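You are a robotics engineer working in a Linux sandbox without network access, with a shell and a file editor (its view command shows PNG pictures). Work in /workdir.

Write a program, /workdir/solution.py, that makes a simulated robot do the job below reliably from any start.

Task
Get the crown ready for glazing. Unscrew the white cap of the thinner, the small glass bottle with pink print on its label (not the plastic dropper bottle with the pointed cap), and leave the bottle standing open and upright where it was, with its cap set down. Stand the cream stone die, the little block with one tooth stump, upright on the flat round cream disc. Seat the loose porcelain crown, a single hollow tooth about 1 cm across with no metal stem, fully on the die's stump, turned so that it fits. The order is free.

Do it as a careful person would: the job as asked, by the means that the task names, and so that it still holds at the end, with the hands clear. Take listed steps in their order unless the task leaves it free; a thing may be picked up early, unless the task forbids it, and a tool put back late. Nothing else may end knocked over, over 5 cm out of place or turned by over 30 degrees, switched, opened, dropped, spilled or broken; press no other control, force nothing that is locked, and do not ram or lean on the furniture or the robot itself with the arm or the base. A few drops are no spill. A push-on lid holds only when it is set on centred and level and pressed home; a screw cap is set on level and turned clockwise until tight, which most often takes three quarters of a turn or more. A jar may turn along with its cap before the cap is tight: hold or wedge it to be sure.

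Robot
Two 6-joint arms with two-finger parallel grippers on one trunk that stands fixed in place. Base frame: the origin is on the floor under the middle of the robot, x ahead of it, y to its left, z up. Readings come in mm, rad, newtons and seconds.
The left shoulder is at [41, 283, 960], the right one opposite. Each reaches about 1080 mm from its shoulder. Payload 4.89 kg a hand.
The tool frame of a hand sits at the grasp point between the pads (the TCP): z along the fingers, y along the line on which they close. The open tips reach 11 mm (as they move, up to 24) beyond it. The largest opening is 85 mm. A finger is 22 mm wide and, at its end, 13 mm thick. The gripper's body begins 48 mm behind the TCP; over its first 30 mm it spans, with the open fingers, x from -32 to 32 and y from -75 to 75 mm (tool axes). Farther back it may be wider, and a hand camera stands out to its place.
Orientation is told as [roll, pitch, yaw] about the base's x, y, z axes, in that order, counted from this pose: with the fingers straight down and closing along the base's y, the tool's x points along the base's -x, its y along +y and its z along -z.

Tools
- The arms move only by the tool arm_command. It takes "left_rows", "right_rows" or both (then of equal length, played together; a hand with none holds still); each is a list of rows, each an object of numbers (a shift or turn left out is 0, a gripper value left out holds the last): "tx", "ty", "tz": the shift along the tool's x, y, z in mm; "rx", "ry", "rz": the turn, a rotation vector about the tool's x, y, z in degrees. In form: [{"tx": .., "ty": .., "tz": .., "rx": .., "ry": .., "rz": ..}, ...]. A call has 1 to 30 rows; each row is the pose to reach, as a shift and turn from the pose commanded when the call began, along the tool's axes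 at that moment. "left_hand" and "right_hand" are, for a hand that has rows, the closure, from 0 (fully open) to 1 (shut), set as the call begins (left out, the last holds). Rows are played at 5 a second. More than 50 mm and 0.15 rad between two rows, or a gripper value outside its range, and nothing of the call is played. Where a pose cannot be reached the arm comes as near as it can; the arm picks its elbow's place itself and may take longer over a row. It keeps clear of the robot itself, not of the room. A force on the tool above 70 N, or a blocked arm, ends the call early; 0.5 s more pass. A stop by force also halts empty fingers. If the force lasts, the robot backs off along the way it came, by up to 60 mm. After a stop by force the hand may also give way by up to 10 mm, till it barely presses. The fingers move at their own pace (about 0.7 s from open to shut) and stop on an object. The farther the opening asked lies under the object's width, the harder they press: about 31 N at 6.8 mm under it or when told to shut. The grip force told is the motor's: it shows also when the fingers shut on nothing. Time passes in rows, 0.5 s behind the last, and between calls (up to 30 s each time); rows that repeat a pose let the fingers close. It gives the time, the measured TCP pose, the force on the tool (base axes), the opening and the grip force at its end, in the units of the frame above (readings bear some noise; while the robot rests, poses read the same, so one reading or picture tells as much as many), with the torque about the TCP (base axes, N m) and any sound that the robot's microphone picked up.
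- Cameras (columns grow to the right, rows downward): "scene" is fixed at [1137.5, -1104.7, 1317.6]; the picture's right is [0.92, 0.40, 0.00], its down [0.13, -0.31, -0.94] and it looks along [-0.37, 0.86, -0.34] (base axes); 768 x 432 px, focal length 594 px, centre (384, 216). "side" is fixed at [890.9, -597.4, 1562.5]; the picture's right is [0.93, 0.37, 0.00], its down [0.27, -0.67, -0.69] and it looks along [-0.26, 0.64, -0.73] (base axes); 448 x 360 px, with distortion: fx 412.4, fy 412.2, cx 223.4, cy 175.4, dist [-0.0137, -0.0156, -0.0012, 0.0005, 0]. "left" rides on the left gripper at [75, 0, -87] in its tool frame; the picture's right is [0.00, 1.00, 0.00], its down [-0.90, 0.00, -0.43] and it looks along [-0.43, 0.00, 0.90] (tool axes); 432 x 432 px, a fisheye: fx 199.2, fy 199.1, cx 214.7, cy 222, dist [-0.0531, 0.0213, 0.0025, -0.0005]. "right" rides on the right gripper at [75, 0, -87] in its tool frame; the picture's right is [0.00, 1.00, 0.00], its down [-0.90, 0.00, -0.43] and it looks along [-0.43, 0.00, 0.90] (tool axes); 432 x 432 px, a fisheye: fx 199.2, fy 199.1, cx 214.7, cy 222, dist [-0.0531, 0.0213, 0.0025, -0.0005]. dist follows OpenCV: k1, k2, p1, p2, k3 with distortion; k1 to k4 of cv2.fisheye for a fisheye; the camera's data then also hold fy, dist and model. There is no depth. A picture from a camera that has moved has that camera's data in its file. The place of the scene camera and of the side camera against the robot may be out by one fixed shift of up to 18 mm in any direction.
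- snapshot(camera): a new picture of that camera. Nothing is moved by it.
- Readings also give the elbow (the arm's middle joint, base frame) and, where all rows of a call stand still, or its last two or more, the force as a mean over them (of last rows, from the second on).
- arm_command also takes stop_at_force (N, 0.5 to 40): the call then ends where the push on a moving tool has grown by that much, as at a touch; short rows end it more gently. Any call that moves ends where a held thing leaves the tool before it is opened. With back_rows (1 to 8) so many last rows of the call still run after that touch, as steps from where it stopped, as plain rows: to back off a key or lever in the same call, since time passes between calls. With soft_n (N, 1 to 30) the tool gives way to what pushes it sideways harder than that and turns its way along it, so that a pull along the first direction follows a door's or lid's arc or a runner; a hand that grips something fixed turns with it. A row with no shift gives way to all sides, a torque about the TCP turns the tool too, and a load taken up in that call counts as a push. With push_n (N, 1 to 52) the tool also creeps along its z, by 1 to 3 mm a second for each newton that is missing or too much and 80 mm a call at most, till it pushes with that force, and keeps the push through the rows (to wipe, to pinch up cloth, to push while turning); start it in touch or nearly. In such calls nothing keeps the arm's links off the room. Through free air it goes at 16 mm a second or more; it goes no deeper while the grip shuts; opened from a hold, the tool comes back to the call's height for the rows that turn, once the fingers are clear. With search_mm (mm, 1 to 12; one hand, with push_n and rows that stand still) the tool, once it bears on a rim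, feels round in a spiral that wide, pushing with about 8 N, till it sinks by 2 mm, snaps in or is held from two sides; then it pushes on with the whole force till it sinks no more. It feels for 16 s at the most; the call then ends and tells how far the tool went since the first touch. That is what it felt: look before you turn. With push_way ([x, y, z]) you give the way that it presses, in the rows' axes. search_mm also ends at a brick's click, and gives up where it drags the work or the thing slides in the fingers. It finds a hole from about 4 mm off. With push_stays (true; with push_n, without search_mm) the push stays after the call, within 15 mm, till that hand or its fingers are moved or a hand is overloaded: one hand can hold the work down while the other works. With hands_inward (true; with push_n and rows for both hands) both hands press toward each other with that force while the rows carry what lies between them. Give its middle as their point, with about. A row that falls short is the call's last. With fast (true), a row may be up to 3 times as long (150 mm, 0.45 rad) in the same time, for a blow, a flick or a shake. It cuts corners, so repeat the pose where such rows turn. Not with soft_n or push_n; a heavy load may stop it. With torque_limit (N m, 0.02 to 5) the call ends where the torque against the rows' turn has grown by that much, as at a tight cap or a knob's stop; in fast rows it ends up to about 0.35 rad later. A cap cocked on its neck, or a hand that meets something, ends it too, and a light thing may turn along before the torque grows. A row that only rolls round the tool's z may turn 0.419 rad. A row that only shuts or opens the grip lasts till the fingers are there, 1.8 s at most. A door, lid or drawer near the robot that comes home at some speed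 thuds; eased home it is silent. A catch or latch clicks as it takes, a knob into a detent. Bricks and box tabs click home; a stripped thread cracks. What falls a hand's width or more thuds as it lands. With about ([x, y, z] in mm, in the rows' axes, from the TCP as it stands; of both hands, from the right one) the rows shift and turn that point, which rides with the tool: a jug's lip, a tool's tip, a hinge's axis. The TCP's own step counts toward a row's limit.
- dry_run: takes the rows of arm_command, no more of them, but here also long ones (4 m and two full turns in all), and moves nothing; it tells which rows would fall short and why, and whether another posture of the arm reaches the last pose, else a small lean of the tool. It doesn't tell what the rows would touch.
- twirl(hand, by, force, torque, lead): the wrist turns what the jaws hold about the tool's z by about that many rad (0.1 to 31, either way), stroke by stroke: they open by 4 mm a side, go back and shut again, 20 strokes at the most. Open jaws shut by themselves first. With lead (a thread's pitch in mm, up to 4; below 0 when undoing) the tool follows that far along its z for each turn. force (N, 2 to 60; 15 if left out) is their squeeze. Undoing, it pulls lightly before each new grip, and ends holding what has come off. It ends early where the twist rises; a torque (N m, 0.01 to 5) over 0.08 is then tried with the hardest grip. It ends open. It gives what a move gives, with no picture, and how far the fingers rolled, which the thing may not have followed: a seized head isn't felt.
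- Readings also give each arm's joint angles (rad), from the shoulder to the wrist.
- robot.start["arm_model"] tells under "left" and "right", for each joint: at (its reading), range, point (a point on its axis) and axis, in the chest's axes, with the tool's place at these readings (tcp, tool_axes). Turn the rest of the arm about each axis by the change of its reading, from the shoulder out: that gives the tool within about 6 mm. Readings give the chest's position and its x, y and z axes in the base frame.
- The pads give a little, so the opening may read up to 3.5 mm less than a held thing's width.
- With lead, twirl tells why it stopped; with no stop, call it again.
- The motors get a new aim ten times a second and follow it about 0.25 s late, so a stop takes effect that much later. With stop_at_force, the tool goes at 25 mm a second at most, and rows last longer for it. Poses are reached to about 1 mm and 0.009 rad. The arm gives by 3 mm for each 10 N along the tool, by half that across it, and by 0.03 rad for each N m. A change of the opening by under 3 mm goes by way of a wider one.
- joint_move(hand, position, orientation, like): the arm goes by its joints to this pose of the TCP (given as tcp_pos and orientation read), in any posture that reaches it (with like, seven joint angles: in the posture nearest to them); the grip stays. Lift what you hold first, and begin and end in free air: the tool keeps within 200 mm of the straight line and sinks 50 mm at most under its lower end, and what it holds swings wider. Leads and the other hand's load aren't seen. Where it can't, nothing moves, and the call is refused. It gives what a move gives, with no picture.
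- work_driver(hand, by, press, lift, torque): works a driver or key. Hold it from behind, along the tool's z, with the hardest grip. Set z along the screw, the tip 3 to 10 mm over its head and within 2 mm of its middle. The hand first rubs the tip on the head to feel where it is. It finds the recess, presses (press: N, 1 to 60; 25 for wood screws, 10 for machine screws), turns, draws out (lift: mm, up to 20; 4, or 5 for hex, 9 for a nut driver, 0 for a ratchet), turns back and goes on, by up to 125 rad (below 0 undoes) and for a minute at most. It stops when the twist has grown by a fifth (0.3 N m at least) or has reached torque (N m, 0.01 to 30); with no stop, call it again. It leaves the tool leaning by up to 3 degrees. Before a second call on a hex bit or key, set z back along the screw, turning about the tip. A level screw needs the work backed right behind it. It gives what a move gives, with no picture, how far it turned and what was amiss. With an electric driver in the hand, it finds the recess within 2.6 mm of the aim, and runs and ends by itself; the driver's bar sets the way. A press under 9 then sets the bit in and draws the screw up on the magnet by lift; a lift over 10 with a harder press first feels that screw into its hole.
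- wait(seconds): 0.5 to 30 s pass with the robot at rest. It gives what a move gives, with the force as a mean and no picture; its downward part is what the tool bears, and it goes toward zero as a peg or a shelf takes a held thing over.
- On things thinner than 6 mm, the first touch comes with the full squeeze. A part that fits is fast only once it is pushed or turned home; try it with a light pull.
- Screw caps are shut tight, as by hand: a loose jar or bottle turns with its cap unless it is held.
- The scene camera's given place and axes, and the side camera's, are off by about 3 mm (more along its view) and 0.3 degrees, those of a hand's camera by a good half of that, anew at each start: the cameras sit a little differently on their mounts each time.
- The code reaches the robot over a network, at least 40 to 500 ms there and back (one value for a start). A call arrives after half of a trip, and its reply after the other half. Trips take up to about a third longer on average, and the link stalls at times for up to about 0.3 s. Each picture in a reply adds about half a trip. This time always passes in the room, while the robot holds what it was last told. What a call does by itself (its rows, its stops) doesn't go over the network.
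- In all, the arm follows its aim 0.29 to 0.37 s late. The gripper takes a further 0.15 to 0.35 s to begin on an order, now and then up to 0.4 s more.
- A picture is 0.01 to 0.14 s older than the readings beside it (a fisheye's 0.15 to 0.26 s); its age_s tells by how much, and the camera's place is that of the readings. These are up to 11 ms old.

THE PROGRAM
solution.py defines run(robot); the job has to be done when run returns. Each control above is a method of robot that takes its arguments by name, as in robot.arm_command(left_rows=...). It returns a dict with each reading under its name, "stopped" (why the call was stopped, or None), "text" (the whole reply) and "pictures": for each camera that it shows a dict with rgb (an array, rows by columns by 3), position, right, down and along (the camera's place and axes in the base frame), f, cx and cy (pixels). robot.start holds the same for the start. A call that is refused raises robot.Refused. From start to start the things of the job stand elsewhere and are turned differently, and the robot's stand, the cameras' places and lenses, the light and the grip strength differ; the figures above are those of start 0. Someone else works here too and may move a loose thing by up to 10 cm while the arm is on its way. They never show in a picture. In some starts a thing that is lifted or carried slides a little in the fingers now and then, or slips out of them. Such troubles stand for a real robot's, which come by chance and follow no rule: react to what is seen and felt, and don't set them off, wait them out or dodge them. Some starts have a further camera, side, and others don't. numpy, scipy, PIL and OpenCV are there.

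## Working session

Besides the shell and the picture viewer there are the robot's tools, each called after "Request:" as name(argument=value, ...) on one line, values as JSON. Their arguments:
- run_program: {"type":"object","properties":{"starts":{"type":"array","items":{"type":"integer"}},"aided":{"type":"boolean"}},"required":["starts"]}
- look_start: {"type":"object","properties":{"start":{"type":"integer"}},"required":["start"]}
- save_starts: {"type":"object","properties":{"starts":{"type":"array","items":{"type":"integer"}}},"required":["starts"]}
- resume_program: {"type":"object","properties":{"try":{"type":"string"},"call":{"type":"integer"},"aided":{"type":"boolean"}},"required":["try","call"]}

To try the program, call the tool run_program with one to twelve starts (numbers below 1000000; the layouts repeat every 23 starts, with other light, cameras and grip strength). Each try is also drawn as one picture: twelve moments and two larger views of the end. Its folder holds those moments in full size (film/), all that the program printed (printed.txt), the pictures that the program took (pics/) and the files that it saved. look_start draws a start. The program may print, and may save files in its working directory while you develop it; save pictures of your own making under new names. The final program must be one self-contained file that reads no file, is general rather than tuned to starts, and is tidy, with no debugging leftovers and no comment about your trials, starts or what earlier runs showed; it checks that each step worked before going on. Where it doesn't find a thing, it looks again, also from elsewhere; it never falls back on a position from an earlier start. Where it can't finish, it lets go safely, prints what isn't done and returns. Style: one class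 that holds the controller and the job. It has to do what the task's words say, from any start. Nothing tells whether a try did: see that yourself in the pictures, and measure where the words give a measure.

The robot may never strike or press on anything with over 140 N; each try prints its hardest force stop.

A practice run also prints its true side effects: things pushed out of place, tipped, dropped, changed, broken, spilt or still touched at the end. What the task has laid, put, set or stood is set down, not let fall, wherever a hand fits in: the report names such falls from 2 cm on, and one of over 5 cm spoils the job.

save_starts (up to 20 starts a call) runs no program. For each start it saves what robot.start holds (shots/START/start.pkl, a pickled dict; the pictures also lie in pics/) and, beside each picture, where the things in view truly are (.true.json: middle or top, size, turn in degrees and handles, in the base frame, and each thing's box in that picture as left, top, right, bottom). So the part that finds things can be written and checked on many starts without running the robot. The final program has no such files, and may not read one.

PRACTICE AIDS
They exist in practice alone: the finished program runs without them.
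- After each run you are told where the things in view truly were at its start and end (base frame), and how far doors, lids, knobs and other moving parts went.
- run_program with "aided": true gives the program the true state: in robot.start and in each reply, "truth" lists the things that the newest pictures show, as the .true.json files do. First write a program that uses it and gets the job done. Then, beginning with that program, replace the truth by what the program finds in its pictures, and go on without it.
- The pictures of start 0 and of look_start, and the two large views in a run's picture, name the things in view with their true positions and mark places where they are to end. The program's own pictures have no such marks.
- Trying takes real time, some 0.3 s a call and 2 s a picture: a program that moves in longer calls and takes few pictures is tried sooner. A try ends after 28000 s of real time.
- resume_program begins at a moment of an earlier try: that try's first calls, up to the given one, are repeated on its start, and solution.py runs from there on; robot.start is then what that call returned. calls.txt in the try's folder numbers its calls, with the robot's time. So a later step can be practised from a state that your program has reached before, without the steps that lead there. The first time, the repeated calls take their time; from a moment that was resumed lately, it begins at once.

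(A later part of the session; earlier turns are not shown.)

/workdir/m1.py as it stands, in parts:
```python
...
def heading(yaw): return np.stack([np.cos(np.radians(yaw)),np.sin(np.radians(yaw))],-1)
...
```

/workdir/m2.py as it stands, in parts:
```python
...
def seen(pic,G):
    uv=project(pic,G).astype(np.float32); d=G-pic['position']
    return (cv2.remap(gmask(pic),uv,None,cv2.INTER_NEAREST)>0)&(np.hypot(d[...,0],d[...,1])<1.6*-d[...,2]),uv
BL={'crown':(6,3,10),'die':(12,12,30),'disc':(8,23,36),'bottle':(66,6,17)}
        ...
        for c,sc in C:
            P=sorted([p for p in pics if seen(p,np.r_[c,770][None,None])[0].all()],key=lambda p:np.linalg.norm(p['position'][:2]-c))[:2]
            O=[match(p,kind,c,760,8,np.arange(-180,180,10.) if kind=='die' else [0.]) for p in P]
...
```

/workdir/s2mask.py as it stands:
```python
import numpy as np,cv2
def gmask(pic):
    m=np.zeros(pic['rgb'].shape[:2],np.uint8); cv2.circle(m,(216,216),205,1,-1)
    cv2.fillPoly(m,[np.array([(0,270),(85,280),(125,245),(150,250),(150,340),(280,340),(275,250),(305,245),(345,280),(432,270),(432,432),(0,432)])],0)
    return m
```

View /workdir/v/a.png

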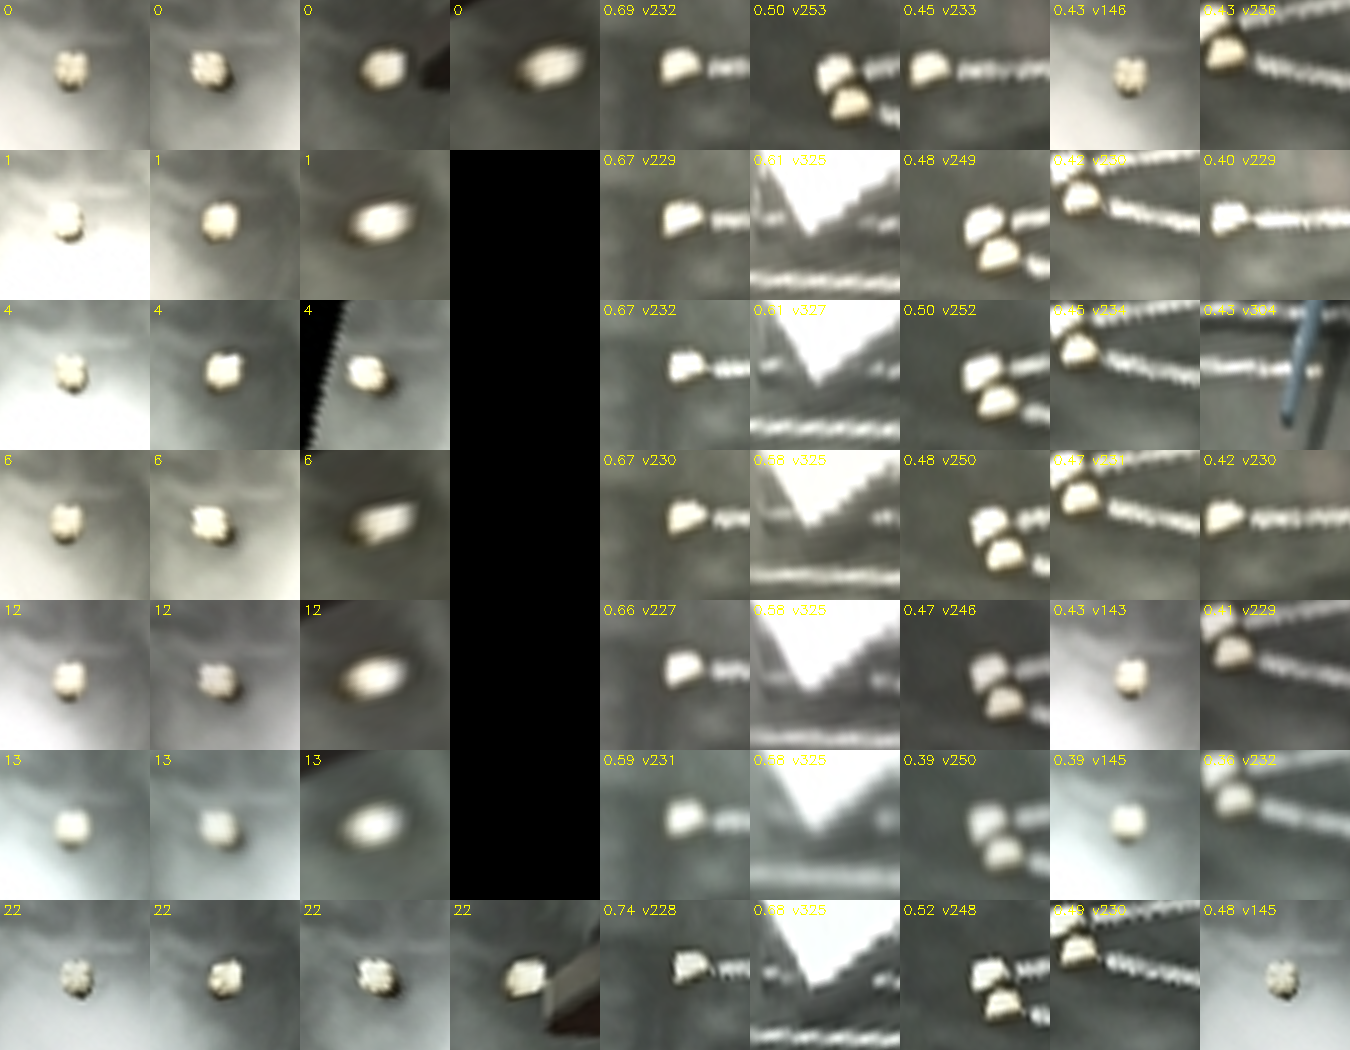

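```bash
cd /workdir; python - <<'EOF'
import re
s=open('m2.py').read()
a=s.index('BL='); b=s.index('NM=')
s=s[:a]+'''BL={'crown':(6,2,8),'die':(12,10,26),'disc':(8,22,34),'bottle':(66,6,16)}
def disk(r,r0=-1):
    g=np.arange(-int(r),int(r)+1); d=np.hypot(g,g[:,None]); return ((d<=r+.01)&(d>r0)).astype(np.uint8)
def cands(pics,kind,inl,edge,top,n=6):
    h,ri,ro=BL[kind]; cell=1.0 if kind=='crown' else 2.0
    u=np.arange(0,1150,cell); v=np.arange(-60,330,cell)
    G=np.dstack([u[:,None,None]*heading(inl-90)+(edge+v)[None,:,None]*heading(inl),np.full((len(u),len(v)),top+h)])
    S=[];W=[]
    for p in pics:
        ok,uv=seen(p,G)
        L=np.log(cv2.remap(p['rgb'][...,1:].mean(2).astype(np.float32),uv,None,cv2.INTER_LINEAR)+15)
        L=cv2.GaussianBlur(L,(0,0),1)
        rise=L-cv2.morphologyEx(L,cv2.MORPH_OPEN,disk(ro/cell))
        s=cv2.erode(rise,disk(ri/cell))
        if kind=='crown': s=s-cv2.dilate(rise,disk(19,12))
        S.append(cv2.dilate(np.tanh(s/.8),disk(3/cell))); W.append(cv2.erode(ok.astype(np.uint8),disk(ro/cell)))
    S=np.array(S);W=np.array(W); T=(S*W).sum(0)/(W.sum(0)+0.5); out=[]; T=cv2.GaussianBlur(T,(0,0),1.5)
    for _ in range(n):
        i,j=np.unravel_index(T.argmax(),T.shape); out.append((G[i,j,:2],T[i,j])); T=np.where(np.linalg.norm(G-G[i,j],axis=-1)<ro*1.5,-1,T)
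    return out
'''+s[b:]
s=s.replace("[:2]-c))[:2]","[:2]-c))[:3]").replace("760,4)","760,3)")
open('m2.py','w').write(s)
EOF
python m2.py crown die disc bottle
```

```text
crown 0 0.9s | *0.27 [0.46, 0.52, 0.49] [-4.9 -2.3] | 0.26 [0.63, 0.65] | 0.22 [0.52, 0.65, 0.63]  1.0
crown 1 0.8s | *0.26 [0.35, 0.44, 0.48] [ 2.8 -3.9] | 0.19 [0.61, 0.63] | 0.10 [0.48, 0.51, 0.56]  0.9
crown 2 0.8s | *0.41 [0.42, 0.52, 0.49] [2.4 0.9] | 0.32 [0.71, 0.62] | 0.22 [0.63, 0.52, 0.54]  0.9
crown 4 1.0s | *0.33 [0.43, 0.54] [ 0.7 -3.6] | 0.30 [0.68, 0.66] | 0.16 [0.61, 0.59]  1.1
crown 6 0.9s | *0.29 [0.46, 0.51, 0.5] [-1.5 -1.7] | 0.26 [0.63, 0.65] | 0.19 [0.56, 0.64]  1.0
crown 9 1.0s | *0.36 [0.49, 0.46] [ 0.2 -2.7] | 0.35 [0.71] | 0.26 [0.65, 0.66]  1.1
crown 12 1.0s | *0.36 [0.46, 0.48, 0.49] [-0.9 -7. ] | 0.23 [0.6, 0.59] | 0.20 [0.5, 0.57]  1.1
crown 13 1.0s | *0.29 [0.4, 0.43, 0.55] [-0.9 -7. ] | 0.22 [0.51, 0.5] | 0.19 [0.49, 0.49]  1.1
crown 19 1.0s | *0.45 [0.41, 0.41, 0.46] [ 0.2 -2.7] | 0.21 [0.49, 0.53, 0.56] | 0.21 [0.52, 0.62]  1.1
crown 22 1.1s | *0.37 [0.41, 0.49, 0.46] [ 0.4 -7. ] | 0.24 [0.63] | 0.15 [0.52]  1.1
crown 27 1.0s | *0.40 [0.42, 0.5] [ 0.4 -6.3] | 0.22 [0.58] | 0.21 [0.62]  1.0
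crown 33 1.0s | *0.50 [0.49, 0.53, 0.5] [ 1.6 -1.7] | 0.28 [0.63] | 0.28 [0.61]  1.0
die 0 0.2s | *0.72 [0.88, 0.77, 0.71] [-2.9 -1. ] [ -0.1 229.  231.3]| 0.54 [0.59, 0.58] | 0.46 [0.56, 0.58, 0.57]  0.5
die 1 0.3s | 0.52 [0.61] | 0.42 [0.54, 0.48] | 0.42 [0.46, 0.44]  0.4
die 2 0.3s | *0.55 [0.82, 0.75, 0.81] [0.4 4.1] [1.1 1.  4.9]| 0.49 [0.57, 0.59, 0.56] | 0.34 [0.4, 0.35, 0.42]  0.6
die 4 0.2s | 0.58 [0.59, 0.64] | *0.57 [0.87, 0.83, 0.69] [-0.4  1.6] [ 1.2 -4.2  0.3]| 0.45 [0.55, 0.54]  0.5
die 6 0.2s | *0.60 [0.89, 0.84, 0.84] [-2.5  0.2] [-0.2 -0.4 -1. ]| 0.53 [0.58, 0.6] | 0.43 [0.51, 0.54, 0.53]  0.5
die 9 0.2s | *0.66 [0.84, 0.77, 0.7] [-3.1 -2.3] [ 0.7 -0.5 -2.6]| 0.56 [0.6] | 0.44 [0.54, 0.55]  0.5
die 12 0.2s | *0.59 [0.84, 0.81] [-1.8  0.2] [0.9 7.1]| 0.54 [0.59, 0.65] | 0.46 [0.46, 0.47]  0.4
die 13 0.3s | *0.64 [0.79, 0.78, 0.71] [-2.1 -0.7] [-1.1 -1.1 -0.3]| 0.52 [0.55, 0.61] | 0.42 [0.43, 0.47, 0.44]  0.6
die 19 0.2s | *0.75 [0.9, 0.87, 0.92] [0.6 3.9] [0.6 0.  1.2]| 0.58 [0.62] | 0.52 [0.5, 0.51, 0.5]  0.4
die 22 0.3s | 0.59 [0.63] | 0.56 [0.51, 0.51] | *0.50 [0.84, 0.92] [-1.3 -1.4] [-0.1  0.4] 0.5
die 27 0.3s | 0.55 [0.58] | 0.40 [0.5, 0.47] | *0.38 [0.7, 0.76] [1.7 0.4] [  1.1 101.4] 0.5
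die 33 0.3s | *0.56 [0.6, 0.86, 0.72] [-0.  -0.2] [  0.1  -0.6 -89. ]| 0.40 [0.46, 0.54, 0.62] | 0.39 [0.52, 0.51]  0.6
disc 0 0.4s | *0.72 [0.98, 0.98] [0.8 1.6] | 0.50 [0.51] | 0.37 [0.41, 0.39]  0.4
disc 1 0.4s | *0.64 [0.92, 0.88, 0.95] [-2.5  1.8] | 0.39 [0.32, 0.35] | 0.34 [0.44, 0.51]  0.5
disc 2 0.4s | *0.80 [0.99, 0.98, 0.97] [-0.4  1. ] | 0.32 [0.59] | 0.13 [0.43, 0.46]  0.5
disc 4 0.3s | *0.76 [0.98, 0.99, 0.97] [0.7 0.7] | 0.49 [0.56, 0.36] | 0.39 [0.41]  0.4
disc 6 0.4s | *0.69 [0.99, 0.73, 0.97] [-2.1  1.2] | 0.47 [0.53] | 0.41 [0.41, 0.4]  0.5
disc 9 0.4s | *0.75 [0.87, 0.98, 0.96] [-2.4 -0.5] | 0.53 [0.54] | 0.44 [0.37, 0.36]  0.4
disc 12 0.3s | *0.50 [0.96, 0.46, 0.95] [-2.5  0.5] | 0.48 [0.49] | 0.36 [0.38, 0.37]  0.3
disc 13 0.2s | *0.74 [0.97, 0.94, 0.88] [-2.5  0.4] | 0.48 [0.45] | 0.34 [0.4, 0.42]  0.3
disc 19 0.3s | *0.60 [0.58, 0.95, 0.93] [0.5 2.8] | 0.45 [0.48] | 0.39 [0.35]  0.3
disc 22 0.4s | *0.76 [0.99, 0.99, 0.98] [-1.6  0.6] | 0.44 [0.62] | 0.14 [0.18, 0.23]  0.4
disc 27 0.4s | *0.75 [0.97, 0.99, 0.94] [ 0.2 -1.4] | 0.35 [0.58] | 0.31 [0.36]  0.4
disc 33 0.4s | *0.67 [0.99, 0.99, 0.99] [-0.3 -0.8] | 0.20 [0.15, 0.12, 0.2] | 0.14 [0.24, 0.24, 0.3]  0.4
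bottle 0 0.1s | *0.52 [0.82, 0.83, 0.74] [3.  0.3] | 0.42 [0.29] | 0.39 [0.37, 0.42]  0.2
bottle 1 0.2s | *0.43 [0.83, 0.78] [-1.5  3.2] | 0.37 [0.37, 0.35, 0.46] | 0.37 [0.3]  0.2
bottle 2 0.2s | *0.55 [0.89, 0.84, 0.83] [0.8 3.5] | 0.35 [0.36, 0.35, 0.37] | 0.32 [0.35, 0.27, 0.36]  0.3
bottle 4 0.2s | *0.52 [0.88, 0.83] [0.3 1.8] | 0.43 [0.29, 0.29] | 0.40 [0.46, 0.34, 0.39]  0.3
bottle 6 0.2s | *0.49 [0.8, 0.82] [-1.   1.9] | 0.39 [0.29] | 0.39 [0.36, 0.48]  0.3
bottle 9 0.2s | *0.47 [0.9, 0.82] [-1.4  1.8] | 0.42 [0.25] | 0.36 [0.39, 0.32, 0.48]  0.3
bottle 12 0.2s | *0.52 [0.8, 0.91] [-2.7 -0.3] | 0.45 [0.46, 0.41] | 0.43 [0.3]  0.3
bottle 13 0.2s | *0.47 [0.8, 0.76] [-1.2 -0.7] | 0.38 [0.29, 0.39] | 0.38 [0.25]  0.2
bottle 19 0.2s | *0.60 [0.83, 0.89, 0.44] [-0.1  3.1] | 0.44 [0.29] | 0.41 [0.34, 0.48, 0.36]  0.3
bottle 22 0.2s | *0.55 [0.91, 0.96, 0.62] [-0.8 -2.6] | 0.43 [0.32] | 0.33 [0.46, 0.5]  0.3
bottle 27 0.2s | 0.43 [0.24] | *0.40 [0.86, 0.75] [ 0.6 -0.7] | 0.37 [0.28, 0.47, 0.41]  0.2
bottle 33 0.2s | *0.46 [0.89, 0.8, 0.77] [-0.1  1.2] | 0.36 [0.29, 0.49, 0.32] | 0.33 [0.34, 0.31, 0.26]  0.4
```

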